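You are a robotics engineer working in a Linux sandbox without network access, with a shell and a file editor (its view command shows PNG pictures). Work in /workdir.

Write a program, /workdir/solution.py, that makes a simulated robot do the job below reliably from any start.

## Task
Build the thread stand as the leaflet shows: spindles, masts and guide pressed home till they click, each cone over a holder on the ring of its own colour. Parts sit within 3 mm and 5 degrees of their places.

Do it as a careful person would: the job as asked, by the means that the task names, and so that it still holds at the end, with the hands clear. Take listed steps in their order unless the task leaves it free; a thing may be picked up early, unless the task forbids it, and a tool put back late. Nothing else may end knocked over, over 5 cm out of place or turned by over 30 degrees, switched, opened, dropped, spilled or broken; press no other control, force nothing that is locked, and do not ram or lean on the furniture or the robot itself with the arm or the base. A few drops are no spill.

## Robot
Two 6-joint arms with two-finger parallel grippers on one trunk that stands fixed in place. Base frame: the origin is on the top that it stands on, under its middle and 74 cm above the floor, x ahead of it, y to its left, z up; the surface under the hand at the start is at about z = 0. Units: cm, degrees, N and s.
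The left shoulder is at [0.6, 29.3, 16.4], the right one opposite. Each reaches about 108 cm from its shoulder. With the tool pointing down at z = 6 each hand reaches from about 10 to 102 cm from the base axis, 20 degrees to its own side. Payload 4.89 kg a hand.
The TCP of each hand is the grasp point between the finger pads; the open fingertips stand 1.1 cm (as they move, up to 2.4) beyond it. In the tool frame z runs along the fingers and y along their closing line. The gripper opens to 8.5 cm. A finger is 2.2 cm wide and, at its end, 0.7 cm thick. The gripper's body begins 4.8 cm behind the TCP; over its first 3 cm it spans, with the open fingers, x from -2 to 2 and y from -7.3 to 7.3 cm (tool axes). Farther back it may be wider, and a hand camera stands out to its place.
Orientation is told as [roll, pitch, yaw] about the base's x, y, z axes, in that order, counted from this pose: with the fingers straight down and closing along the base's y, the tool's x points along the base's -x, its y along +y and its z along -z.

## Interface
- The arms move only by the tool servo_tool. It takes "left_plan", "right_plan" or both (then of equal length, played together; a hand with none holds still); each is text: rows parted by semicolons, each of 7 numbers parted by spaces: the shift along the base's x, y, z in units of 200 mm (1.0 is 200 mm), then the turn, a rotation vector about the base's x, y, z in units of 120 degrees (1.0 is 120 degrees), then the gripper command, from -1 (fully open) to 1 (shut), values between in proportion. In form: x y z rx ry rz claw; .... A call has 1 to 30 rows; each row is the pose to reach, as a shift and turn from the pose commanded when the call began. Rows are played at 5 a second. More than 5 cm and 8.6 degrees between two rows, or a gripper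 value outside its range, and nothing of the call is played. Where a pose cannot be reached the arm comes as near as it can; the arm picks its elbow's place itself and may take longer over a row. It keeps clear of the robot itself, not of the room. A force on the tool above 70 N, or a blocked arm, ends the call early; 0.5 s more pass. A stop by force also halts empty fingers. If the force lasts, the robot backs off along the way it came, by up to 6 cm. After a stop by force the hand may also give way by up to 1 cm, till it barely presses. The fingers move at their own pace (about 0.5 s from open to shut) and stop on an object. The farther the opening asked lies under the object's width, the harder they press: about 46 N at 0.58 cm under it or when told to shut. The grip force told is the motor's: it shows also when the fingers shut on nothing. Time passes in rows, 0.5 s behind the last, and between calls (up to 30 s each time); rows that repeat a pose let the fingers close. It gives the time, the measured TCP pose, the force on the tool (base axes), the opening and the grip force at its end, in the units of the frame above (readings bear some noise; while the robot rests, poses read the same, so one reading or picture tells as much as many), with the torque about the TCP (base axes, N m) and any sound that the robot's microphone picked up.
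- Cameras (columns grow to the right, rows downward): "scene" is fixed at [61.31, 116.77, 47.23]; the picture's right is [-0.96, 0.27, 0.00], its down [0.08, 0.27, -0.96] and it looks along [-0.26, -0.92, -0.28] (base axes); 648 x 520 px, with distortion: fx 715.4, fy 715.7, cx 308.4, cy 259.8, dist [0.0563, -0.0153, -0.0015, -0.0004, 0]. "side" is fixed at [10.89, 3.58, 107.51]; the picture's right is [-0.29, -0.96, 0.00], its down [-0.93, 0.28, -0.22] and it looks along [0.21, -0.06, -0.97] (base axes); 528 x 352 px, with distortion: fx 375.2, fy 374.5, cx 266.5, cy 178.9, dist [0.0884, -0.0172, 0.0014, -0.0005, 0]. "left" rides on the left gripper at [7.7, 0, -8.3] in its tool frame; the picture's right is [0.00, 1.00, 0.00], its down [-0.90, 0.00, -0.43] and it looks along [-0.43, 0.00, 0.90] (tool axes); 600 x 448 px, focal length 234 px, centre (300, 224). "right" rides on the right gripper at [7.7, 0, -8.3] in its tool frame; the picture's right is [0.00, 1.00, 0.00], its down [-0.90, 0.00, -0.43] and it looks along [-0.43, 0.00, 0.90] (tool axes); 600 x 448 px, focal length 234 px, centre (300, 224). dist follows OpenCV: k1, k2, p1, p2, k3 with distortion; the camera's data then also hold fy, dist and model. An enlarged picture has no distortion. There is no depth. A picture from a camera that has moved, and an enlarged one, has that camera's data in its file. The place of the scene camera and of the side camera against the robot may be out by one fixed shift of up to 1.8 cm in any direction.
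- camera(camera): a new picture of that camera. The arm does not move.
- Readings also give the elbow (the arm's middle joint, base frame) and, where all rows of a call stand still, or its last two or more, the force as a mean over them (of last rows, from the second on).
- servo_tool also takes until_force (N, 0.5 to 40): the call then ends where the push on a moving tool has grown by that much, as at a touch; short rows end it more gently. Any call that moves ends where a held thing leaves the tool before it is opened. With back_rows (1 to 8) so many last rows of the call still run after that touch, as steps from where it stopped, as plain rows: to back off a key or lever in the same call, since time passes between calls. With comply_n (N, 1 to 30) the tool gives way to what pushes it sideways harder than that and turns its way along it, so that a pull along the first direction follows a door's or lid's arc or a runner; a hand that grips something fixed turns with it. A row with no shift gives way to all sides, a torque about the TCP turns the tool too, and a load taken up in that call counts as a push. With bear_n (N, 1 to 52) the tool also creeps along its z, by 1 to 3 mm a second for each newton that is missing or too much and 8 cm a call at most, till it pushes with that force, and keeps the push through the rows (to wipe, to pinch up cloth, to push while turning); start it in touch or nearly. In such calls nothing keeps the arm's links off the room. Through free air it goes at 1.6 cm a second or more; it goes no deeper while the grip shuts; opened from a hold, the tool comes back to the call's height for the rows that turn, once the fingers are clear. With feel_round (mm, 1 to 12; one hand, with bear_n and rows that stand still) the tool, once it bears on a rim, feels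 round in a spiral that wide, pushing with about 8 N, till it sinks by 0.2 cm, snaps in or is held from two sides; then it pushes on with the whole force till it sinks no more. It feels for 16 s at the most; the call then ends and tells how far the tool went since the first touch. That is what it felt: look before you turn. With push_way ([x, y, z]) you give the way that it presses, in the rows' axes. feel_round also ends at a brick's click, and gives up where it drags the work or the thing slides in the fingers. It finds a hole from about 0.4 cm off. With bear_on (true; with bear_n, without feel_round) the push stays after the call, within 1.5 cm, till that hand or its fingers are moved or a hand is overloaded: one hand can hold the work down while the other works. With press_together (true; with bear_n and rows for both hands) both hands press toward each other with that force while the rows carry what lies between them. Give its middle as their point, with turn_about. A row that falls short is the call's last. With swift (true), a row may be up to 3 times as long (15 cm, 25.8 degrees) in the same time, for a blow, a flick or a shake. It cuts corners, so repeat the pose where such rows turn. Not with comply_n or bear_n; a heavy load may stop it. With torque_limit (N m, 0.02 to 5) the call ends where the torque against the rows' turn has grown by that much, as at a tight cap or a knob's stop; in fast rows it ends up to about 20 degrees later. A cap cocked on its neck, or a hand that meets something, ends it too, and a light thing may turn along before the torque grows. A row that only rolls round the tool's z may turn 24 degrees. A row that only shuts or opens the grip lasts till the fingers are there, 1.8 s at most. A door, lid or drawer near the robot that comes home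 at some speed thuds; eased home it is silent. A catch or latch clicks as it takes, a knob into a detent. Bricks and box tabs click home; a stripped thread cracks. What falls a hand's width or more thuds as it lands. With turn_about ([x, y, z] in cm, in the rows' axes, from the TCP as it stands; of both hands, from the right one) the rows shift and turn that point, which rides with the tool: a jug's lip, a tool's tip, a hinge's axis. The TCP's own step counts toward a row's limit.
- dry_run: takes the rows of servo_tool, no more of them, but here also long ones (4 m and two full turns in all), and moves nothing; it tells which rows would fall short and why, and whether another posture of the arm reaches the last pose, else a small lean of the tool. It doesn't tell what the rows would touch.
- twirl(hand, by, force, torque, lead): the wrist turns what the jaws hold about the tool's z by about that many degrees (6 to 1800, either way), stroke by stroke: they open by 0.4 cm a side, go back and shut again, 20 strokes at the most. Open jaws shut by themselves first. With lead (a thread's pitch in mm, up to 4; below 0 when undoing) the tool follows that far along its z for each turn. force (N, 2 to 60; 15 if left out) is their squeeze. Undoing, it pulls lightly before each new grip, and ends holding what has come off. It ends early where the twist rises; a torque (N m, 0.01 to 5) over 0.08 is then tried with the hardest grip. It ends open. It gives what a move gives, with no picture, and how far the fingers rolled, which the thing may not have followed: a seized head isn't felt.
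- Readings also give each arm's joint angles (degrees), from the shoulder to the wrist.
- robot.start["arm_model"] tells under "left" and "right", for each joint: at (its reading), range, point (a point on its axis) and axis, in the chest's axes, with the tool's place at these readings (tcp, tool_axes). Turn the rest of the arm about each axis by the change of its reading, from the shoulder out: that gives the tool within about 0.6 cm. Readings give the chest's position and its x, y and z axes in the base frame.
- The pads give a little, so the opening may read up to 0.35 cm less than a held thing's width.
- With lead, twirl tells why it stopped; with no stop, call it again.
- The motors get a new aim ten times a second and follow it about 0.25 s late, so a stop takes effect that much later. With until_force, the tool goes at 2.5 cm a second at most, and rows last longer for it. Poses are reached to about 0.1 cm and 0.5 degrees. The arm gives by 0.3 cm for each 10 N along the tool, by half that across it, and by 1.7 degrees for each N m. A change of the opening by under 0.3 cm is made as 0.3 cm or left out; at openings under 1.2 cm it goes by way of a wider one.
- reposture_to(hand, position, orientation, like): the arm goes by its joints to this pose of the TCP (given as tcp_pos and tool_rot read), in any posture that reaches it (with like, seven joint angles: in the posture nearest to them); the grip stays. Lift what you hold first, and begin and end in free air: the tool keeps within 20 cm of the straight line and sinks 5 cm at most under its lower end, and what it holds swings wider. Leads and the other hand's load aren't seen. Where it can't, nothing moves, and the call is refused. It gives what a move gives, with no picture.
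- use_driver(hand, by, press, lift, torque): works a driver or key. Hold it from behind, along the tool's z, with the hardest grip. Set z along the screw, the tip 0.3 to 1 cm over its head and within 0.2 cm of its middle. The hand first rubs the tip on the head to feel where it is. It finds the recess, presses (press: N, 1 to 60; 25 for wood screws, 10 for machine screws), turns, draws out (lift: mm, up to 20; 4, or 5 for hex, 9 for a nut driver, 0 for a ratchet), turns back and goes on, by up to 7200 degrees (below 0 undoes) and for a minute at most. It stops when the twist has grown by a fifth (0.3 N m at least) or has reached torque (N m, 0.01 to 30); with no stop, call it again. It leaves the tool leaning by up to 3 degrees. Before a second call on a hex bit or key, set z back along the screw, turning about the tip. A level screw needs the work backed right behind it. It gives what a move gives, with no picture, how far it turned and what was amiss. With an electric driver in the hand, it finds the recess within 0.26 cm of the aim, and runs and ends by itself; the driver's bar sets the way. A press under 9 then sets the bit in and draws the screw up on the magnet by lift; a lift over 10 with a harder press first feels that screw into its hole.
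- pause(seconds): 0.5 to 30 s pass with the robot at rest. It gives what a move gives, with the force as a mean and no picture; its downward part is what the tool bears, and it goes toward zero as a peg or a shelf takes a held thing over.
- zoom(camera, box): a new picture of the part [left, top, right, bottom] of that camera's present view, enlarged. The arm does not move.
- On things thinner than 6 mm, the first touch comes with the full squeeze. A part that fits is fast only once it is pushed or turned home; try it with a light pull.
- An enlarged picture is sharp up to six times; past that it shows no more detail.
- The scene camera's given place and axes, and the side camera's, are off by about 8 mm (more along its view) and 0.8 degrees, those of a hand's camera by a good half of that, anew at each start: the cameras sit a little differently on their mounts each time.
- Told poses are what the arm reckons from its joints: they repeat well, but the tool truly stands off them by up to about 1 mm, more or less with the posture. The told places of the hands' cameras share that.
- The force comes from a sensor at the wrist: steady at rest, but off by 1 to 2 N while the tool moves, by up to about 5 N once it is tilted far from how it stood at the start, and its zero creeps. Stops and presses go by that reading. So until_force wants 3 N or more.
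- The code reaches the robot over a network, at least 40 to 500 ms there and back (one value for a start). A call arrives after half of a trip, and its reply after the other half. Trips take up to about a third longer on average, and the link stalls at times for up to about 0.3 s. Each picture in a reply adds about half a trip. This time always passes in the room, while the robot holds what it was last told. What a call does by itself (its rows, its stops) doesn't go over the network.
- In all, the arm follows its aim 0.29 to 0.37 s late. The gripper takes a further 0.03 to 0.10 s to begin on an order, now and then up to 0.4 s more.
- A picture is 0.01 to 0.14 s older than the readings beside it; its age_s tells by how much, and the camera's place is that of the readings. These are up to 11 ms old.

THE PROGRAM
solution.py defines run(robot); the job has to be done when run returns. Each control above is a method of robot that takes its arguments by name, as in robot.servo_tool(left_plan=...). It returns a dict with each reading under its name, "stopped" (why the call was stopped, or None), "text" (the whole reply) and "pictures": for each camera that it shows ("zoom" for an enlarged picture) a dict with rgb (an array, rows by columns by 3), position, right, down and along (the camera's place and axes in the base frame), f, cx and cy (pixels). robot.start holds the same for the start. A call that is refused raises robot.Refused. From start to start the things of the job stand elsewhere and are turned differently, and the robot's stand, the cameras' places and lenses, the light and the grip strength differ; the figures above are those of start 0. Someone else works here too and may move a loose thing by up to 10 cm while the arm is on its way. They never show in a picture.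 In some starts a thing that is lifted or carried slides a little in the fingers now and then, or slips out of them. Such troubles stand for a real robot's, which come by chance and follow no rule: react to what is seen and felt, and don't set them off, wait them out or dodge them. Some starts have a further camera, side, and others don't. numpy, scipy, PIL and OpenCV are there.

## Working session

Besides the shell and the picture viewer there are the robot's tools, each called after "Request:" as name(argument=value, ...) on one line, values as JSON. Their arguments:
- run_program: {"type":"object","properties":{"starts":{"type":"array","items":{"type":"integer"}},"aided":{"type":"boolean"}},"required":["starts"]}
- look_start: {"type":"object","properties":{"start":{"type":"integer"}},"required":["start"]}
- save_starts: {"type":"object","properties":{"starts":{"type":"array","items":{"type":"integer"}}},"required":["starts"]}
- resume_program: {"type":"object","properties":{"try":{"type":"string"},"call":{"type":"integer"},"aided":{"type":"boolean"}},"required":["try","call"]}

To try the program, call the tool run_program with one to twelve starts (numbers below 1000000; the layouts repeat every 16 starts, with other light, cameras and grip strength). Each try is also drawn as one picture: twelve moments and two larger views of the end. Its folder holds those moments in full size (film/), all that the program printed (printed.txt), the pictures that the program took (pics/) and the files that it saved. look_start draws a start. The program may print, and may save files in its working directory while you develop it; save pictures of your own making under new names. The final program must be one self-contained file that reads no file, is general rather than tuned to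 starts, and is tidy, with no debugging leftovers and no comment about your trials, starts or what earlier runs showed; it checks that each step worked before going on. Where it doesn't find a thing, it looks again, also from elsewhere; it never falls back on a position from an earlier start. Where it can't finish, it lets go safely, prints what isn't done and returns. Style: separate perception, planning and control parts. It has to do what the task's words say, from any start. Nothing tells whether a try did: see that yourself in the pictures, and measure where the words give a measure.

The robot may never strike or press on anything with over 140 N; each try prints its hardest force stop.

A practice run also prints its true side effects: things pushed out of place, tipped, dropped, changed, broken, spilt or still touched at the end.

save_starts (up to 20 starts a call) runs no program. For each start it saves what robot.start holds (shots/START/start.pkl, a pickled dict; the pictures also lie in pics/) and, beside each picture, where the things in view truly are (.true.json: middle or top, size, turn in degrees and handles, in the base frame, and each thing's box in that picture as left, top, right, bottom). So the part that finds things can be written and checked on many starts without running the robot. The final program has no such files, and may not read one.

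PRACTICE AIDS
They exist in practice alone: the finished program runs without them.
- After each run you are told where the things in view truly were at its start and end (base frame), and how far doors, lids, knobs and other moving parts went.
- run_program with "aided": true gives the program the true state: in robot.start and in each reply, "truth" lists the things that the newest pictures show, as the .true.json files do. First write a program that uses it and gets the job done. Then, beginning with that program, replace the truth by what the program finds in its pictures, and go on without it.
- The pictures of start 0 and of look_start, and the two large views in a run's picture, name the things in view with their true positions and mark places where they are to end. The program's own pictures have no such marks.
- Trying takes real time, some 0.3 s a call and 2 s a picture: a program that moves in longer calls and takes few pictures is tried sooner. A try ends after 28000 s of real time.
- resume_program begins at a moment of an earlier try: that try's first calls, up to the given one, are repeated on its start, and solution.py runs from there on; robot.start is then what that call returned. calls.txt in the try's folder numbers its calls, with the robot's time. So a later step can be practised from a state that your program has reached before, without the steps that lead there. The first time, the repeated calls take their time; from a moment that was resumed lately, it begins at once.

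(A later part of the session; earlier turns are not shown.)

View /workdir/dev/a.png

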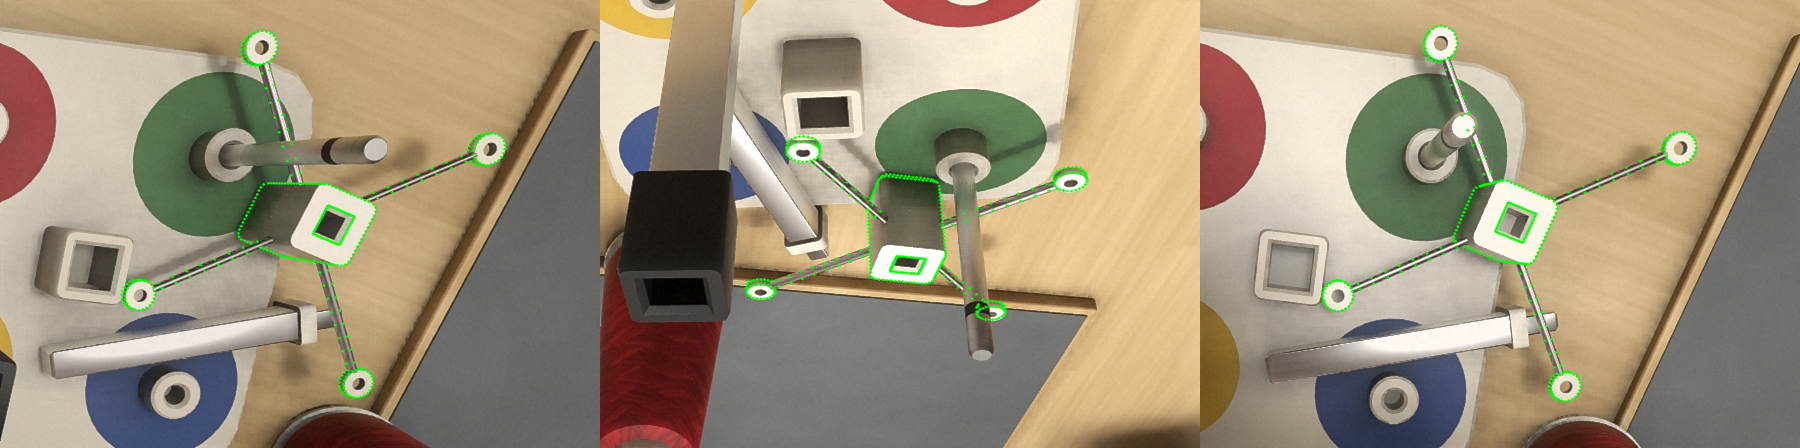

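```bash
cd /workdir && ls && ls dev src && wc -l src/* && cat src/a_head.py src/b_models.py
```

```text
dev
pics
runs
shots
solution.py
src
src_v1
src_v2
start0
dev:
a.png
b.png
c.png
debug_tail.py
dry.npy
ed.py
eng0.py
ev.py
g1.png
g2.png
g3.png
g4.png
g5.png
g_base.png
geo.py
geo2.py
geo3.py
lib0.py
mk.sh
mont.py
mt0.pkl
o1.txt
o2.txt
q1.py
q2.py
q3.py
q4.py
q5.py
q6.py
q7.py
r1.py
r2.py
r3.py
r4.py
r5.py
r5_0.pkl
r5_1.pkl
r5s.py
r6.py
s1.py
show.sh
t1.py
t2.py
t3.py
t4.py
tail_data.py
tail_drop.py
tail_dry.py
tail_survey.py

src:
a_head.py
b_models.py
c_perception.py
d_planning.py
e_control.py
f_job.py
   99 src/a_head.py
  351 src/b_models.py
  342 src/c_perception.py
  438 src/d_planning.py
  225 src/e_control.py
  401 src/f_job.py
 1856 total
"""Builds the thread stand in the leaflet's order.

Spindles, cone holders, thick mast, cones, thin mast, guide. Each part is found
with the hand cameras by fitting an edge model, taken by the arm that reaches it
best, measured again in the fingers, set on its seat and checked there.

Lengths are in cm, angles in degrees, forces in N. A pose is a 4 x 4 matrix. A
part's own frame has its origin under its foot and z along its axis. A set of
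balls is an array with rows (x, y, z, radius).
"""
from collections import Counter
from copy import copy
from dataclasses import dataclass, replace
from itertools import chain, product

import cv2
import numpy as np
from numpy.linalg import inv, norm
from scipy.spatial.distance import cdist
from scipy.spatial.transform import Rotation


# =============================================================================
# Geometry
# =============================================================================

AHEAD, LEFT, UP = np.eye(3)
TOOL_DOWN = np.diag([-1.0, 1.0, -1.0])
NO_BALLS = np.zeros((0, 4))


def unit(vectors):
    return vectors / np.maximum(norm(vectors, axis=-1, keepdims=True), 1e-9)


def turn(axis, degrees=1.0):
    """Rotation matrix for the rotation vector axis * degrees."""
    return cv2.Rodrigues(np.radians(degrees) * np.asarray(axis, float))[0]


def turn_vector(axes):
    return Rotation.from_matrix(axes).as_rotvec(degrees=True)


def angle_between(a, b):
    return np.degrees(np.arccos(np.clip(a @ b, -1.0, 1.0)))


def make_pose(position=(0, 0, 0), axes=np.eye(3)):
    pose = np.eye(4)
    pose[:3, :3], pose[:3, 3] = axes, position
    return pose


def place(pose, points):
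    return np.asarray(points) @ pose[:3, :3].T + pose[:3, 3]


def place_balls(pose, balls):
    return np.column_stack([place(pose, balls[:, :3]), balls[:, 3]])


def shifted(pose, shift):
    return make_pose(pose[:3, 3] + shift, pose[:3, :3])


def twisted(pose, twist, pivot):
    """The pose turned about a point by twist[3:] and shifted by twist[:3]."""
    axes = turn(twist[3:])
    return make_pose(pivot + twist[:3] - axes @ pivot, axes) @ pose


def twist_between(start, end, pivot):
    change = end @ inv(start)
    return np.concatenate([place(change, pivot) - pivot, turn_vector(change[:3, :3])])


def levelled(pose):
    """The pose set flat on the bench."""
    return make_pose(pose[:3, 3] * (1, 1, 0), turn(UP, np.degrees(np.arctan2(pose[1, 0], pose[0, 0]))))


def is_near(pose, other, shift, degrees):
    twist = twist_between(pose, other, pose[:3, 3])
    return norm(twist[:3]) < shift and norm(twist[3:]) < degrees


def ball_chain(start, end, radius, count):
    points = start + np.outer(np.arange(count) / (count - 1), np.subtract(end, start))
    return np.column_stack([points, np.full(count, radius)])


def gap(balls, others):
    """Least free space between two sets of balls."""
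    if not len(balls) or not len(others):
        return np.inf
    return (cdist(balls[:, :3], others[:, :3]) - balls[:, 3:] - others[:, 3]).min()


# =============================================================================
# What the things look like
# =============================================================================

HIDDEN, OUTLINE, CREASE = range(3)   # a rim shows never, in the outline, or whenever in view
COLOUR_HUES = {"red": (335, 374), "yellow": (30, 62), "green": (75, 165), "blue": (205, 255)}


def circle(radius, z, centre=(0, 0), count=40):
    angles = np.arange(count) * 2 * np.pi / count
    return np.column_stack([centre[0] + radius * np.cos(angles),
                            centre[1] + radius * np.sin(angles), np.full(count, z)])


def square(half, z, rounding):
    corner = circle(rounding, z, (half - rounding, half - rounding), 12)[:4]
    return np.vstack([corner @ turn(UP, 90 * k).T for k in range(4)])


class Shape:
    """Edge model of a rigid thing, made of convex solids and of lines on their end faces.

    An edge sample holds a point, its tangent and the normals of the two faces that
    meet there. Its shade is 1 if the inner side is the darker one, 0 if either may be.
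    """

    def __init__(self):
        self.samples = np.zeros((0, 4, 3))
        self.crease = np.zeros(0, bool)
        self.shade = np.zeros(0)
        self.solids = []
        self.corners = np.zeros((0, 3))

    def _add(self, samples, crease, shade):
        self.samples = np.concatenate([self.samples, samples])
        self.crease = np.concatenate([self.crease, np.broadcast_to(crease, len(samples))])
        self.shade = np.concatenate([self.shade, np.broadcast_to(shade, len(samples))])

    def _add_rim(self, loop, walls, cap, crease, shade, spacing):
        sides = np.roll(loop, -1, axis=0) - loop
        ends = np.cumsum(norm(sides, axis=1))
        along = np.arange(spacing / 2, ends[-1], spacing)
        index = np.searchsorted(ends, along)
        tangents = unit(sides[index])
        points = loop[index] + sides[index] - tangents * (ends[index] - along)[:, None]
        caps = np.broadcast_to(cap, points.shape)
        self._add(np.stack([points, tangents, walls[index], caps], axis=1), crease, shade)

    def solid(self, low, high, rims=(OUTLINE, OUTLINE), shade=0, spacing=0.25):
        """Adds the convex solid between two loops."""
        walls = unit(np.cross(np.roll(low, -1, axis=0) - low, high - low))
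        axis = unit(high.mean(axis=0) - low.mean(axis=0))
        for loop, cap, rim in ((low, -axis, rims[0]), (high, axis, rims[1])):
            if rim != HIDDEN:
                self._add_rim(loop, walls, cap, rim == CREASE, shade, spacing)
        count = round(norm(high[0] - low[0]) / spacing)
        for k in range(count):
            points = low + (high - low) * (k + 0.5) / count
            self._add(np.stack([points, unit(high - low), walls, np.roll(walls, 1, axis=0)], axis=1),
                      False, shade)
        self.solids.append((np.vstack([walls, axis, -axis]),
                            np.append((walls * low).sum(axis=1), [axis @ high[0], -axis @ low[0]])))
        self.corners = np.vstack([self.corners, low, high])
        return self

    def line(self, loop, shade=1, spacing=0.25, face=UP):
        """Adds a closed line on an end face: a printed ring or the mouth of a hole."""
        self._add_rim(loop, np.broadcast_to(face, loop.shape), face, True, shade * face[2], spacing)
        return self

    def join(self, other, pose, with_edges=True):
        """Adds another shape that stands at this pose."""
        if with_edges:
            samples = other.samples @ pose[:3, :3].T
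            samples[:, 0] += pose[:3, 3]
            self._add(samples, other.crease, other.shade)
        for normals, offsets in other.solids:
            normals = normals @ pose[:3, :3].T
            self.solids.append((normals, offsets + normals @ pose[:3, 3]))
        self.corners = np.vstack([self.corners, place(pose, other.corners)])
        return self

    def edges(self, eye):
        """Points, tangents, outward directions and shades of the edges that an eye sees."""
        facing = np.einsum("nfk,nk->nf", self.samples[:, 2:], eye - self.samples[:, 0]) > 0
        index = np.flatnonzero(np.where(self.crease, facing.any(axis=1), facing[:, 0] != facing[:, 1]))
        for normals, offsets in self.solids:
            start = self.samples[index, 0] + 0.01 * self.samples[index, 2:].sum(axis=1)
            slope = (eye - start) @ normals.T + 1e-12
            crossing = (offsets - start @ normals.T) / slope
            enters = np.where(slope < 0, crossing, 0).max(axis=1, initial=0)
            leaves = np.where(slope > 0, crossing, 1).min(axis=1, initial=1)
            index = index[enters >= leaves]
        points, tangents, walls, caps = self.samples[index].transpose(1, 0, 2)
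        outward = np.where(facing[index].all(axis=1)[:, None], caps, walls + caps)
        flat = (walls == caps).all(axis=1)
        outward[flat] = np.cross(tangents[flat], caps[flat])
        return points, tangents, outward, self.shade[index]


RING_CENTRES = np.array([[4.8, 4.8, 0], [-4.8, 4.8, 0], [-4.8, -4.8, 0], [4.8, -4.8, 0]])
PLATE_HALF, PLATE_TOP, MAT_TOP = 8.6, 1.4, 0.8


def base_shape():
    shape = Shape()
    for centre in RING_CENTRES:
        shape.line(circle(3.19, PLATE_TOP, centre), spacing=0.35)
        shape.solid(circle(1.0, PLATE_TOP, centre, 20), circle(1.0, 2.5, centre, 20), spacing=0.5)
    shape.solid(square(1.32, PLATE_TOP, 0.3), square(1.32, 3.5, 0.3), (HIDDEN, HIDDEN), spacing=9)
    shape.line(square(0.93, 3.6, 0.02), spacing=0.5)
    shape.corners = np.vstack([shape.corners, square(PLATE_HALF, 0, 2.0)])
    return shape


def spindle_shape():
    return (Shape()
            .solid(circle(0.3, 0), circle(0.4, 0.12), spacing=0.08)
            .solid(circle(0.4, 0.12), circle(0.4, 6.6), (HIDDEN, HIDDEN))
            .solid(circle(0.402, 6.6), circle(0.402, 7.0), (CREASE, CREASE), 1, 0.07)
            .solid(circle(0.4, 7.0), circle(0.4, 8.05), (HIDDEN, HIDDEN), spacing=0.15)
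            .solid(circle(0.4, 8.05), circle(0.31, 8.2), (HIDDEN, CREASE), spacing=0.09))


def holder_shape():
    return (Shape().solid(circle(1.8, 0), circle(1.3, 3.6), shade=1, spacing=0.15)
            .line(circle(1.3, 3.6), shade=0, spacing=0.4)
            .line(circle(0.46, 3.6), shade=0, spacing=0.08)
            .line(circle(0.6, 0), shade=0, spacing=0.1, face=-UP))


def thick_mast_shape():
    return (Shape()
            .solid(square(0.7, 0, 0.05), square(0.8, 0.12, 0.1), spacing=0.1)
            .solid(square(0.8, 0.12, 0.1), square(0.8, 10.0, 0.1), (HIDDEN, HIDDEN), spacing=0.3)
            .solid(square(1.075, 10.0, 0.17), square(1.075, 12.4, 0.17), shade=1, spacing=0.12)
            .line(square(0.75, 12.4, 0.02), spacing=0.25))


def thin_mast_shape():
    return (Shape()
            .solid(square(0.5, 0, 0.05), square(0.6, 0.12, 0.1), spacing=0.1)
            .solid(square(0.6, 0.12, 0.1), square(0.6, 9.8, 0.1), (HIDDEN, HIDDEN), spacing=0.3)
            .solid(square(0.8, 9.8, 0.2), square(0.8, 10.4, 0.2), (CREASE, CREASE), spacing=0.1)
            .solid(square(0.4, 10.4, 0.08), square(0.4, 11.6, 0.08), (HIDDEN, HIDDEN), spacing=0.15)
            .solid(square(0.4, 11.6, 0.08), square(0.3, 11.8, 0.05), spacing=0.12))


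def cone_shape():
    return (Shape()
            .solid(circle(2.8, 0), circle(2.8, 0.25))
            .solid(circle(2.7, 0.65), circle(1.9, 8.86))
            .solid(circle(1.9, 8.86), circle(1.3, 9.0), (HIDDEN, HIDDEN), spacing=9)
            .solid(circle(1.25, 9.0), circle(1.07, 10.2), (CREASE, OUTLINE), spacing=0.15)
            .line(circle(0.83, 10.2), spacing=0.15))


def guide_shape():
    shape = (Shape()
             .solid(square(1.2, 0, 0.3), square(1.2, 2.92, 0.3), spacing=0.15)
             .solid(square(1.2, 2.92, 0.3), square(1.02, 3.14, 0.2), (HIDDEN, OUTLINE), spacing=0.15)
             .line(square(0.55, 0, 0.02), spacing=0.08, face=-UP))
    for centre in RING_CENTRES:
        shape.solid(circle(0.58, 1.02, centre, 16), circle(0.58, 1.24, centre, 16), (HIDDEN, CREASE),
                    spacing=0.15)
        shape.line(circle(0.58, 1.02, centre, 16), shade=0, spacing=0.15, face=-UP)
        shape.line(circle(0.245, 1.24, centre, 16), shade=0, spacing=0.2)
        spoke = make_pose(1.12 * UP, np.column_stack([np.cross(UP, unit(centre)), UP, unit(centre)]))
        shape.solid(place(spoke, circle(0.13, 1.7, count=12)), place(spoke, circle(0.13, 6.2, count=12)),
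                    (HIDDEN, HIDDEN), spacing=0.6)
    return shape


def with_cup(shape, rim, height):
    return shape.solid(rim, rim + height * UP, (OUTLINE, CREASE), spacing=0.3)


def axis_balls(*heights_and_radii):
    return np.array([(0, 0, z, radius) for z, radius in heights_and_radii], float)


def stances(tilts, spins=(0,)):
    """Orientations with each (tilt, number of directions) and each spin about the own axis."""
    return [turn(UP, 360 * k / count) @ turn(LEFT, tilt) @ turn(UP, spin)
            for tilt, count in tilts for k in range(count) for spin in spins]


@dataclass(frozen=True, eq=False)
class Cue:
    """A blob or a bar by which a thing catches the eye, and how the thing may rest if it is there."""
    height: float          # of its middle, on the thing's axis
    stances: list
    slack: float           # how far off its middle may be seen
    radius: float = 0.0    # half its width
    surround: float = 0.0  # how far from its middle the background begins
    tone: tuple = None     # weights on log red, green and blue that make a blob bright
    in_cup: Shape = None   # the thing's look together with the cup that it stands in
    floor: float = 0.5     # loose parts rest on the bench or on a thin mat
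    proof: float = 0.6     # the edge support that shows the thing to be there


@dataclass(frozen=True)
class Grip:
    """A place at which the fingers can hold a part."""
    height: float       # on the part's axis, down to which the fingertips reach
    width: float
    play: float = 2.0   # by how much the fingers open wider to pass the part

    @property
    def gape(self):
        return self.width + self.play


@dataclass(frozen=True, eq=False)
class Kind:
    name: str
    shape: Shape
    balls: np.ndarray
    at_first: Cue        # how it stands before it is touched
    astray: tuple = ()   # cues for all the ways in which it may come to rest
    grips: tuple = ()    # the best first
    mouth: float = 0.0   # height of its foot when it first can meet its seat
    home: float = 0.0    # height of its foot when it sits
    is_round: bool = False
    clicks: bool = False

    @property
    def length(self):
        return self.shape.corners[:, 2].max()

    @property
    def middle(self):
        return self.length / 2 * UP


DARK, WHITE, WOODEN = (-0.33, -0.33, -0.33), (-0.3, 0, 1.2), (1, 0, -1)
UPRIGHT = [(0, 1), (4, 8), (8, 14), (12, 20)]
LYING = [(89, 120), (78, 72), (99, 72)]
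SQUARE_SPINS = range(0, 90, 18)
NARROW = 0.8


def base_kind():
    plate = [(x, y, 0, 1.0) for x, y in product(np.linspace(-7.7, 7.7, 13), repeat=2)]
    sockets = [(x, y, 1.5, 1.2) for x, y, _ in RING_CENTRES] + [(0, 0, 2.3, 1.8)]
    return Kind("base", base_shape(), np.array(plate + sockets),
                Cue(PLATE_TOP, stances([(0, 1)], range(0, 90, 3)), 5.0, floor=0.0))


def spindle_kind():
    in_cup = Cue(0.8, stances(UPRIGHT + [(16, 26)]), 0.5, 0.8, 2.2, WOODEN,
                 with_cup(spindle_shape(), circle(1.0, 0), 1.0), MAT_TOP)
    fallen = Cue(4.1, stances(LYING + [(66, 40), (112, 40)]), 1.3, 0.4, 3.0, proof=0.5)
    return Kind("spindle", spindle_shape(), ball_chain(0.4 * UP, 7.8 * UP, 0.55, 12), in_cup, (fallen, in_cup),
                (Grip(4.8, 0.8), *(Grip(height, 0.8, NARROW) for height in (4.8, 6.2, 3.2, 1.6, 0.0))),
                mouth=2.6, home=1.4, is_round=True, clicks=True)


def holder_kind():
    upright = Cue(1.8, stances([(0, 1), (10, 6), (20, 12)]), 1.6, 1.3, 3.2, DARK)
    toppled = stances([(55, 18), (80, 24), (98, 36), (115, 24), (165, 8), (180, 1)])
    return Kind("cone holder", holder_shape(), axis_balls((1.0, 2.0), (2.6, 1.6)),
                upright, (replace(upright, stances=upright.stances + toppled),),
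                (Grip(1.3, 3.2), Grip(1.3, 3.2, NARROW)), mouth=9.6, home=2.6, is_round=True)


def thick_mast_kind():
    in_cup = Cue(0.8, stances(UPRIGHT, SQUARE_SPINS), 1.1, 1.2, 2.8, WOODEN,
                 with_cup(thick_mast_shape(), square(1.35, 0, 0.3), 1.5), MAT_TOP)
    fallen = Cue(6.2, stances(LYING), 1.8, 0.9, 3.0, proof=0.55)
    on_end = Cue(11.2, stances([(0, 1), (7, 8), (14, 16), (22, 20), (31, 24)], SQUARE_SPINS), 1.2, 0.9, 2.6, DARK)
    return Kind("thick mast", thick_mast_shape(),
                np.vstack([ball_chain(0.9 * UP, 9 * UP, 1.15, 7), axis_balls((11.2, 1.7))]),
                in_cup, (fallen, on_end, in_cup),
                (Grip(9.1, 2.2), Grip(10.2, 2.2, NARROW), *(Grip(height, 1.6, NARROW) for height in (5.5, 3.0, 0.0))),
                mouth=3.6, home=1.4, clicks=True)


def cone_kind():
    upright = Cue(4.4, stances([(0, 1), (6, 6), (12, 12), (18, 18)]), 1.8)
    toppled = stances([(32, 24), (48, 30), (66, 36), (84, 40), (95, 60), (106, 40), (125, 30)])
    return Kind("cone", cone_shape(), axis_balls((1.3, 3.0), (3.5, 2.6), (5.7, 2.4), (7.8, 2.2), (9.2, 1.4)),
                upright, (replace(upright, stances=upright.stances + toppled),),
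                (Grip(5.3, 4.4, 2.2), Grip(6.8, 4.1, NARROW), Grip(2.0, 5.0)), mouth=9.6, home=1.4, is_round=True)


def thin_mast_kind():
    in_cup = Cue(0.8, stances(UPRIGHT, SQUARE_SPINS), 1.0, 1.2, 2.8, WOODEN,
                 with_cup(thin_mast_shape(), square(1.15, 0, 0.3), 1.5), MAT_TOP)
    fallen = Cue(5.9, stances(LYING), 1.8, 0.68, 3.0, proof=0.55)
    on_end = Cue(10.1, stances([(0, 1), (7, 8), (14, 16), (22, 20), (31, 24)], SQUARE_SPINS), 1.2, 0.5, 1.6, WHITE,
                 proof=0.55)
    return Kind("thin mast", thin_mast_shape(),
                np.vstack([ball_chain(0.7 * UP, 11.1 * UP, 0.9, 10), axis_balls((10.1, 1.15))]),
                in_cup, (fallen, on_end, in_cup),
                (Grip(7.8, 1.6), Grip(9.4, 1.6, NARROW), *(Grip(height, 1.2, NARROW) for height in (5.0, 2.8, 0.0))),
                mouth=13.8, home=11.4, clicks=True)


def guide_kind():
    spokes = [ball_chain(0.4 * centre + 1.1 * UP, centre + 1.1 * UP, 0.65, 5) for centre in RING_CENTRES]
    upright = Cue(2.4, stances([(0, 1), (14, 8)], range(0, 90, 4)), 1.2, 0.9, 2.8, WHITE)
    anyhow = replace(upright, height=1.6,
                     stances=stances([(0, 1), (16, 8), (34, 14), (164, 8), (180, 1)], range(0, 90, 5)))
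    on_cones = replace(anyhow, floor=9.5)
    return Kind("guide", guide_shape(), np.vstack([axis_balls((1.6, 1.9)), *spokes]), upright, (anyhow, on_cones),
                (Grip(1.4, 2.4),), mouth=23.2, home=21.8, clicks=True)


BASE, SPINDLE, HOLDER, CONE, GUIDE = base_kind(), spindle_kind(), holder_kind(), cone_kind(), guide_kind()
THICK_MAST, THIN_MAST = thick_mast_kind(), thin_mast_kind()
LEAFLET_ORDER = (SPINDLE, HOLDER, THICK_MAST, CONE, THIN_MAST, GUIDE)
SEARCH_ORDER = (SPINDLE, CONE, THICK_MAST, THIN_MAST, HOLDER, GUIDE)
ON_RINGS = (SPINDLE, HOLDER, CONE)


def seat_cue(kind):
    """How a part stands that has fallen into or over a seat of its kind."""
    poses = stances(UPRIGHT + [(17, 24), (23, 30)]) if kind.is_round else stances(UPRIGHT[:2], range(0, 90, 6))
    return Cue(0.0, poses, 0.6, floor=kind.home, proof=0.55)


@dataclass(eq=False)
class Part:
    """A thing and where it is."""
    kind: Kind
    pose: np.ndarray
    colour: str = None
    in_cup: Shape = None

    @property
    def middle(self):
        return place(self.pose, self.kind.middle)

    @property
    def tilt(self):
        return angle_between(self.pose[:3, 2], UP)

    @property
    def lies(self):
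        return 55 < self.tilt < 135

    @property
    def balls(self):
        return place_balls(self.pose, self.kind.balls)

    @property
    def corners(self):
        return place(self.pose, self.kind.shape.corners)
```

```bash
cd /workdir && cat src/c_perception.py
```

```text
# =============================================================================
# Perception
# =============================================================================

BEYOND_DOUBT, CONFIRMED, TRACED = 0.7, 0.45, 0.3   # levels of edge support
ARM_SCATTER = np.array([0.02, 0.02, 0.02, 0.06, 0.06, 0.06])   # of a told camera pose
MOUNT_SCATTER = np.array([0.5, 0.5, 0.7, 0.5, 0.5, 0.5])       # of a camera on its mount
RESTING = np.array([1.0, 1.0, 0.4, 8.0, 8.0, 8.0])             # doubt about a loose part
FLAT = np.array([1.0, 1.0, 0.05, 0.1, 0.1, 5.0])               # doubt about the base
SIDE_VIEW_SCATTER = np.array([0.2, 0.2, 0.2, 0.2, 0.2, 0.2])   # of one hand's camera against the other's
MIDDLE_BOX = [150, 76, 450, 300]   # the part of a picture round what a hand looks at
MAP_STEP = 0.2
MAP_POINTS = np.stack(np.meshgrid(np.arange(-8, 66, MAP_STEP), np.arange(-72, 66, MAP_STEP), [2.0],
                                  indexing="ij"), axis=-1)[:, :, 0]


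class View:
    """A picture of a hand camera, with the camera's pose corrected for its mount."""

    def __init__(self, picture, mount, blockers=NO_BALLS):
        self.rgb = np.ascontiguousarray(picture["rgb"], np.uint8)
        self.size = np.array(self.rgb.shape[1::-1])
        axes = np.column_stack([picture["right"], picture["down"], picture["along"]])
        self.told = make_pose(picture["position"], Rotation.from_matrix(axes).as_matrix())
        self.pose = self.told @ mount
        self.focal = picture["f"]
        self.centre = np.array([picture["cx"], picture["cy"]]) - 0.5
        self.blockers = blockers
        self._gradients = {}

    @property
    def eye(self):
        return self.pose[:3, 3]

    def depth(self, points):
        return np.maximum((points - self.eye) @ self.pose[:3, 2], 1e-3)

    def project(self, points):
        across = (points - self.eye) @ self.pose[:3, :2]
        return self.centre + self.focal * across / self.depth(points)[..., None]

    def frames(self, points):
        pixels = self.project(points)
        return ((pixels > 2) & (pixels < self.size - 3)).all(axis=-1)

    def sees(self, points):
        """Which points lie in the picture and behind none of the blocking balls."""
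        rays = points - self.eye
        balls = self.blockers[:, :3] - self.eye
        along = unit(rays) @ balls.T
        nearest = np.clip(along, 3.0, norm(rays, axis=1)[:, None])
        miss = (balls ** 2).sum(axis=1) - 2 * nearest * along + nearest ** 2
        return self.frames(points) & (miss > self.blockers[:, 3] ** 2).all(axis=1)

    def at_height(self, point, z):
        """The point at height z that lies on the same line of sight."""
        return self.eye + (point - self.eye) * (z - self.eye[2]) / (point[2] - self.eye[2])

    def box_round(self, points, margin):
        """The part of the picture, in its proportions, that holds these points and a margin."""
        pixels = np.clip(self.project(points), 0, self.size)
        low, high = pixels.min(axis=0), pixels.max(axis=0)
        needed = high - low + 2 * margin * self.focal / self.depth(points).mean()
        size = self.size * np.clip((needed / self.size).max(), 1 / 6, 1)
        corner = np.clip((low + high - size) / 2, 0, self.size - size)
        return [round(value) for value in (*corner, *(corner + size))]

    def gradients(self, step):
        """Colour gradients along columns and rows at this pixel step, and their noise."""
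        if step not in self._gradients:
            image = cv2.GaussianBlur(16 * np.sqrt(self.rgb + np.float32(4)), (0, 0), 0.5 + 0.5 * step)
            du, dv = (cv2.Sobel(image, -1, k, 1 - k, scale=step / 8) for k in (1, 0))
            self._gradients[step] = du, dv, np.median(norm(du[::5, ::5], axis=2))
        return self._gradients[step]

    def outline(self, shape, pose):
        """A shape's visible edges: points, pixels, outward normals in the picture, shades."""
        points, tangents, outward, shade = shape.edges(place(inv(pose), self.eye))
        pixels = self.project(place(pose, points))
        normals = unit(self.project(place(pose, points + 0.01 * tangents)) - pixels)[:, ::-1] * (1, -1)
        outward = self.project(place(pose, points + 0.01 * outward)) - pixels
        normals[(normals * outward).sum(axis=1) < 0] *= -1
        return place(pose, points), pixels, normals, shade


def sample(image, pixels):
    return cv2.remap(image, pixels.astype(np.float32), None, cv2.INTER_LINEAR,
                     borderMode=cv2.BORDER_REPLICATE)


def nearest_edges(view, pixels, normals, shade, step):
    """Offset (in steps) along each normal to the most likely edge, and that edge's weight."""
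    offsets = np.arange(-7, 8)
    *gradients, noise = view.gradients(step)
    du, dv = (sample(g, pixels[:, None] + step * offsets[:, None] * normals[:, None]) for g in gradients)
    nu, nv = normals.T[:, :, None, None]
    across = du * nu + dv * nv
    strength = norm(across, axis=2)
    floor = max(2.5 * noise, 0.5)
    usable = ((strength > floor) & (strength > 1.7 * norm(du * nv - dv * nu, axis=2))
              & (across.sum(axis=2) * shade[:, None] >= 0))
    before, here, after = strength[:, :-2], strength[:, 1:-1], strength[:, 2:]
    weights = (usable[:, 1:-1] & (here >= before) & (here > after)) * here / (here + 3 * floor)
    best = np.arange(len(pixels)), (weights * np.exp(-0.5 * (offsets[1:-1] / 4) ** 2)).argmax(axis=1)
    bend = np.minimum(before[best] - 2 * here[best] + after[best], -1e-6)
    peak = np.clip(0.5 * (before[best] - after[best]) / bend, -0.5, 0.5)
    return offsets[1:-1][best[1]] + peak, weights[best]


def evidence(shape, pose, view, pivot, reach):
    """What one view says about a twist of the pose: normal equations and edge support.

    Edges are sought up to `reach` from where the pose puts them. The support is the
    share of the edges in view that the picture shows in their place.
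    """
    points, pixels, normals, shade = view.outline(shape, pose)
    seen = view.sees(points)
    if seen.sum() < 12:
        return np.zeros((6, 6)), np.zeros(6), 0.0
    points, pixels, normals, shade = points[seen], pixels[seen], normals[seen], shade[seen]
    scale = view.focal / np.median(view.depth(points))
    step = 2 ** int(np.clip(round(np.log2(reach * scale / 6)), 0, 3))
    offsets, weights = nearest_edges(view, pixels, normals, shade, step)
    sideways = np.column_stack([view.focal * normals, -((pixels - view.centre) * normals).sum(axis=1)])
    by_shift = sideways @ view.pose[:3, :3].T / (step * view.depth(points)[:, None])
    jacobian = np.hstack([by_shift, np.radians(np.cross(points - pivot, by_shift))])
    tolerance = max(1.2, 0.02 * scale / step)
    support = ((weights > 0) & (abs(offsets) < tolerance)).mean()
    spread = max(tolerance, np.median(abs(offsets[weights > 0]))) if weights.any() else tolerance
    weights = 0.3 * weights / (spread ** 2 + offsets ** 2)
    matrix, vector = (jacobian.T * weights) @ jacobian, (jacobian.T * weights) @ offsets
    soften = inv(np.eye(6) + matrix * ARM_SCATTER ** 2)
    return soften @ matrix, soften @ vector, support


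def fit(shape, views, guess, doubt, reach=0.5, frame=None, start=None):
    """Pose of a shape that best explains the views, and its support in each of them.

    `doubt` tells how far the guess may be off along and about the axes of `frame`
    (by default the base axes, at the shape's middle).
    """
    if frame is None:
        frame = make_pose(place(guess, shape.corners.mean(axis=0)))
    pivot, axes = frame[:3, 3], np.kron(np.eye(2), frame[:3, :3])
    prior = axes @ np.diag(1 / np.square(doubt)) @ axes.T
    pose = guess if start is None else start
    for share in (1, 1, 1, 0.5, 0.5, 0.25, 0.25, 0.1, 0.1, 0.1):
        matrices, vectors, supports = zip(*(evidence(shape, pose, view, pivot, max(share * reach, 0.1))
                                            for view in views))
        pull = sum(vectors) - prior @ twist_between(guess, pose, pivot)
        pose = twisted(pose, np.linalg.solve(sum(matrices) + prior, pull), pivot)
    return pose, supports


def edge_directions(view, shrink):
    """Per pixel of the shrunk picture: edge direction (as a double angle) and brightness slope."""
    image = cv2.resize(16 * np.sqrt(view.rgb + np.float32(4)), None, fx=shrink, fy=shrink,
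                       interpolation=cv2.INTER_AREA)
    du, dv = (cv2.Sobel(image, -1, k, 1 - k, scale=1 / 8) for k in (1, 0))
    terms = np.dstack([(du * du - dv * dv).sum(axis=2), (2 * du * dv).sum(axis=2),
                       du.sum(axis=2) / 3 ** 0.5, dv.sum(axis=2) / 3 ** 0.5])
    energy = cv2.GaussianBlur((du * du + dv * dv).sum(axis=2), (0, 0), 1.2) + 12
    return cv2.GaussianBlur(terms, (0, 0), 0.8) / energy[..., None] ** np.float32([1, 1, 0.5, 0.5])


def match(shape, view, poses, slack, grain=0.12):
    """Slides each pose across the picture by up to `slack`; gives the poses, the best first."""
    scale = view.focal / view.depth(place(poses[0], shape.corners.mean(axis=0)))
    shrink = min(1.0, 1 / (max(grain, slack / 20) * scale))
    span = int(np.ceil(slack * scale * shrink))
    directions = np.pad(edge_directions(view, shrink), ((span + 1,) * 2, (span + 1,) * 2, (0, 0)))
    windows = np.lib.stride_tricks.sliding_window_view(directions, (2 * span + 1,) * 2, axis=(0, 1))
    results = []
    for pose in poses:
        points, pixels, normals, shade = view.outline(shape, pose)
        inside = view.frames(points)
        if inside.sum() < 12:
            continue
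        (nu, nv), shade = normals[inside].T, 0.6 * shade[inside]
        wanted = np.column_stack([(1 - shade) * (nu * nu - nv * nv), (1 - shade) * 2 * nu * nv,
                                  shade * nu, shade * nv]).astype(np.float32)
        columns, rows = ((pixels[inside] + 0.5) * shrink).astype(int).T
        scores = np.tensordot(wanted, windows[rows + 1, columns + 1], 2) / len(points)
        row, column = np.unravel_index(scores.argmax(), scores.shape)
        shift = view.pose[:3, :2] @ (column - span, row - span) * view.depth(points).mean()
        results.append((scores.max(), shifted(pose, shift / (shrink * view.focal))))
    return [pose for _, pose in sorted(results, key=lambda result: -result[0])]


def track(shape, views, guess, doubt, frame=None, slack=2.5):
    """Like `fit`, for a thing that may also have slid by `slack` and turned by a few times the doubt."""
    results = [fit(shape, views, guess, doubt, frame=frame)]
    if np.mean(results[0][1]) < BEYOND_DOUBT:
        centre = make_pose(place(guess, shape.corners.mean(axis=0))) if frame is None else frame
        turns = [k * angle * axis for angle, axis in zip(doubt[3:], centre[:3, :3].T)
                 for k in np.arange(-3, 3.5, 0.5)]
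        poses = [twisted(guess, np.append(np.zeros(3), vector), centre[:3, 3]) for vector in turns]
        results += [fit(shape, views, guess, doubt, 0.3, frame, start)
                    for view in views for start in match(shape, view, poses, slack)[:2]]
    return max(results, key=lambda result: np.mean(result[1]) + 0.04 * (result is results[0]))


def locate_stand(shape, front, side, guess, slack):
    """The stand's pose as the working hand sees it, and its supports; puts the side view in line with that."""
    pose, supports = track(shape, [side, front], levelled(guess), FLAT, slack=slack)
    pose = fit(shape, [front], pose, np.minimum(FLAT, SIDE_VIEW_SCATTER / 2), reach=0.2)[0]
    seen, (support,) = fit(shape, [side], pose, SIDE_VIEW_SCATTER, reach=0.3)
    side.pose = pose @ inv(seen) @ side.pose
    return pose, (support, *supports)


def resting_poses(kind, cue, view, spot):
    """Poses in which a thing rests on the cue's floor with the cue in line with this spot."""
    poses = []
    for axes in cue.stances:
        anchor = cue.height * axes[:, 2]
        height = cue.floor + anchor[2] - (kind.shape.corners @ axes[2]).min()
        poses.append(make_pose(view.at_height(spot, height) - anchor, axes))
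    return poses


def recognise(kind, cue, view, spot):
    """The best fit of this kind of thing to a spot in the view: pose and support.

    What is partly hidden gets less support, and a rod seen end on gets none.
    """
    shape, best = cue.in_cup or kind.shape, (None, 0.0)
    ranked = match(shape, view, resting_poses(kind, cue, view, spot), cue.slack)
    best_by_tilt = {round(pose[2, 2], 3): pose for pose in reversed(ranked)}
    for pose in ranked[1:4] + list(best_by_tilt.values()):
        middle = place(pose, kind.middle)
        rise = cue.floor - place(pose, kind.shape.corners)[:, 2].min()
        pose = shifted(pose, view.at_height(middle, middle[2] + rise) - middle)
        pose, (support,) = fit(shape, [view], pose, RESTING, reach=0.3)
        support *= min(1.0, view.sees(view.outline(shape, pose)[0]).mean() / 0.8)
        end_on = kind.at_first.in_cup and angle_between(unit(view.eye - middle), pose[:3, 2]) < 12
        if support > best[1] and not end_on:
            best = pose, support
    return best


def has_colour(rgb, colour):
    """Mask of the pixels that have the colour of that thread."""
    hue, saturation, value = cv2.split(cv2.cvtColor(rgb.astype(np.float32), cv2.COLOR_RGB2HSV))
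    low, high = COLOUR_HUES[colour]
    least = {"red": 0.5, "yellow": 0.7, "green": 0.25, "blue": 0.35}[colour]
    return ((hue - low) % 360 < high - low) & (saturation > least) & (value > 20)


def peaks(view, strength, least, apart):
    """Bench points in plain view at which a map has a peak, the strongest first."""
    size = 2 * round(apart / MAP_STEP) + 1
    is_peak = (strength >= cv2.dilate(strength, np.ones((size, size)))) & (strength > least)
    points = MAP_POINTS[is_peak][np.argsort(-strength[is_peak])]
    return points[view.sees(points)]


def blurred(image, sigma):
    return cv2.GaussianBlur(image.astype(np.float32), (0, 0), sigma / MAP_STEP)


def bar_likeness(view, length, radius):
    """Map of how clearly a grey bar of this size lies there, with edges that end where it ends."""
    shrink = min(1.0, 4.5 * view.eye[2] / (view.focal * radius))
    directions = edge_directions(view, shrink)
    grid = np.indices(directions.shape[:2], np.float32)[::-1].transpose(1, 2, 0)
    pixels = (grid + 0.5) / shrink - 0.5
    tint = np.maximum(cv2.cvtColor(sample(view.rgb, pixels), cv2.COLOR_RGB2HSV)[..., 1] / np.float32(255) - 0.25, 0)
    rays = np.dstack([(pixels - view.centre) / view.focal, np.ones(tint.shape)]) @ view.pose[:3, :3].T
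    points = view.eye + rays * (PLATE_TOP - view.eye[2]) / np.minimum(rays[..., 2:], -0.2)
    pixels, half = view.project(points), np.float32(shrink * view.focal * radius / view.depth(points))
    best = np.zeros_like(tint)
    for axis in circle(1, 0, count=60)[:30]:
        along = np.float32(shrink * length * (view.project(points + axis) - pixels))
        u, v = cv2.split(unit(along))
        across = np.dstack([v * half, -u * half])
        parallel = np.maximum(directions[..., 0] * (v * v - u * u) - directions[..., 1] * 2 * u * v, 0)
        left, right = sample(parallel, grid + across), sample(parallel, grid - across)
        flanked = np.sqrt((left + 0.05) * (right + 0.05))
        within = np.mean([sample(flanked - 1.5 * tint, grid + t * along) for t in np.linspace(-0.45, 0.45, 10)], 0)
        beyond = [np.mean([sample(flanked, grid + end * t * along) for t in (0.6, 0.7, 0.8)], 0) for end in (-1, 1)]
        best = np.maximum(best, within - 0.8 * np.maximum(*beyond))
    return sample(best, np.clip((view.project(MAP_POINTS) + 0.5) * shrink - 0.5, -9, 9999))


def spots(view, kind, cue, colour=None):
    """Bench points in line with which the view may show such a thing."""
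    inside = view.frames(MAP_POINTS)
    rgb = sample(view.rgb, np.clip(view.project(MAP_POINTS), -9, 9999))
    if kind is BASE:
        shares = [blurred(has_colour(rgb, name) & inside, 5.0) for name in COLOUR_HUES]
        return peaks(view, np.log(np.array(shares) + 0.002).mean(axis=0), -5.0, 6.0)
    if kind is CONE:
        return peaks(view, blurred(has_colour(rgb, colour) & inside, 2.2), 0.2, 3.0)
    if cue.tone is None:
        return peaks(view, bar_likeness(view, kind.length, cue.radius), 0.06, 0.7 * cue.surround)
    tone = blurred(np.log(rgb + np.float32(12)) @ np.float32(cue.tone), 0.55 * cue.radius)
    shifts = np.round(circle(cue.surround / MAP_STEP, 0, count=12)[:, :2]).astype(int)
    around = np.sort([np.roll(tone, shift, axis=(0, 1)) for shift in shifts], axis=0)
    return peaks(view, tone - around[7:11].mean(axis=0), 0.1, 0.7 * cue.surround)


def colour_at(view, points):
    """The thread colour that most of these points show, if any."""
    points = points[view.sees(points)]
    if not len(points):
        return None
    rgb = sample(view.rgb, view.project(points)[None])
    hue, saturation, _ = cv2.split(cv2.cvtColor(rgb.astype(np.float32), cv2.COLOR_RGB2HSV))
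    shares = {name: (((hue - low) % 360 < high - low) & (saturation > 0.2)).mean()
              for name, (low, high) in COLOUR_HUES.items()}
    best = max(shares, key=shares.get)
    return best if shares[best] > 0.3 else None


def ring_colours(view, base_pose):
    return [colour_at(view, place(base_pose, circle(2.2, PLATE_TOP, centre))) for centre in RING_CENTRES]


def calibrate(views, base_pose):
    """The camera's offset on its mount and the base's pose, from views of the bare base."""
    prior = np.diag(1 / np.square(np.concatenate([FLAT, MOUNT_SCATTER])))
    sightings = [inv(view.pose) @ fit(BASE.shape, [view], base_pose, RESTING, reach=1.2)[0] for view in views]
    flat = levelled(base_pose)
    pivot = flat[:3, 3]
    weights = [evidence(BASE.shape, view.pose @ seen, view, pivot, 0.1) for view, seen in zip(views, sightings)]
    state = np.zeros(12)
    for _ in range(4):
        base_pose, mount = twisted(flat, state[:6], pivot), make_pose(state[6:9], turn(state[9:]))
        matrix, vector = prior, -prior @ state
        for view, seen, (weight, _, support) in zip(views, sightings, weights):
            if support > 0.5:
                axes = view.told[:3, :3]
                by_mount = np.kron(np.eye(2), axes)
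                by_mount[:3, 3:] = np.radians(np.cross(axes.T, pivot - view.eye).T)
                jacobian = np.hstack([np.eye(6), -by_mount])
                misfit = twist_between(base_pose, view.told @ mount @ seen, pivot)
                matrix, vector = matrix + jacobian.T @ weight @ jacobian, vector + jacobian.T @ weight @ misfit
        state += np.linalg.solve(matrix, vector)
    return mount, base_pose, sum(support > 0.5 for _, _, support in weights)
```

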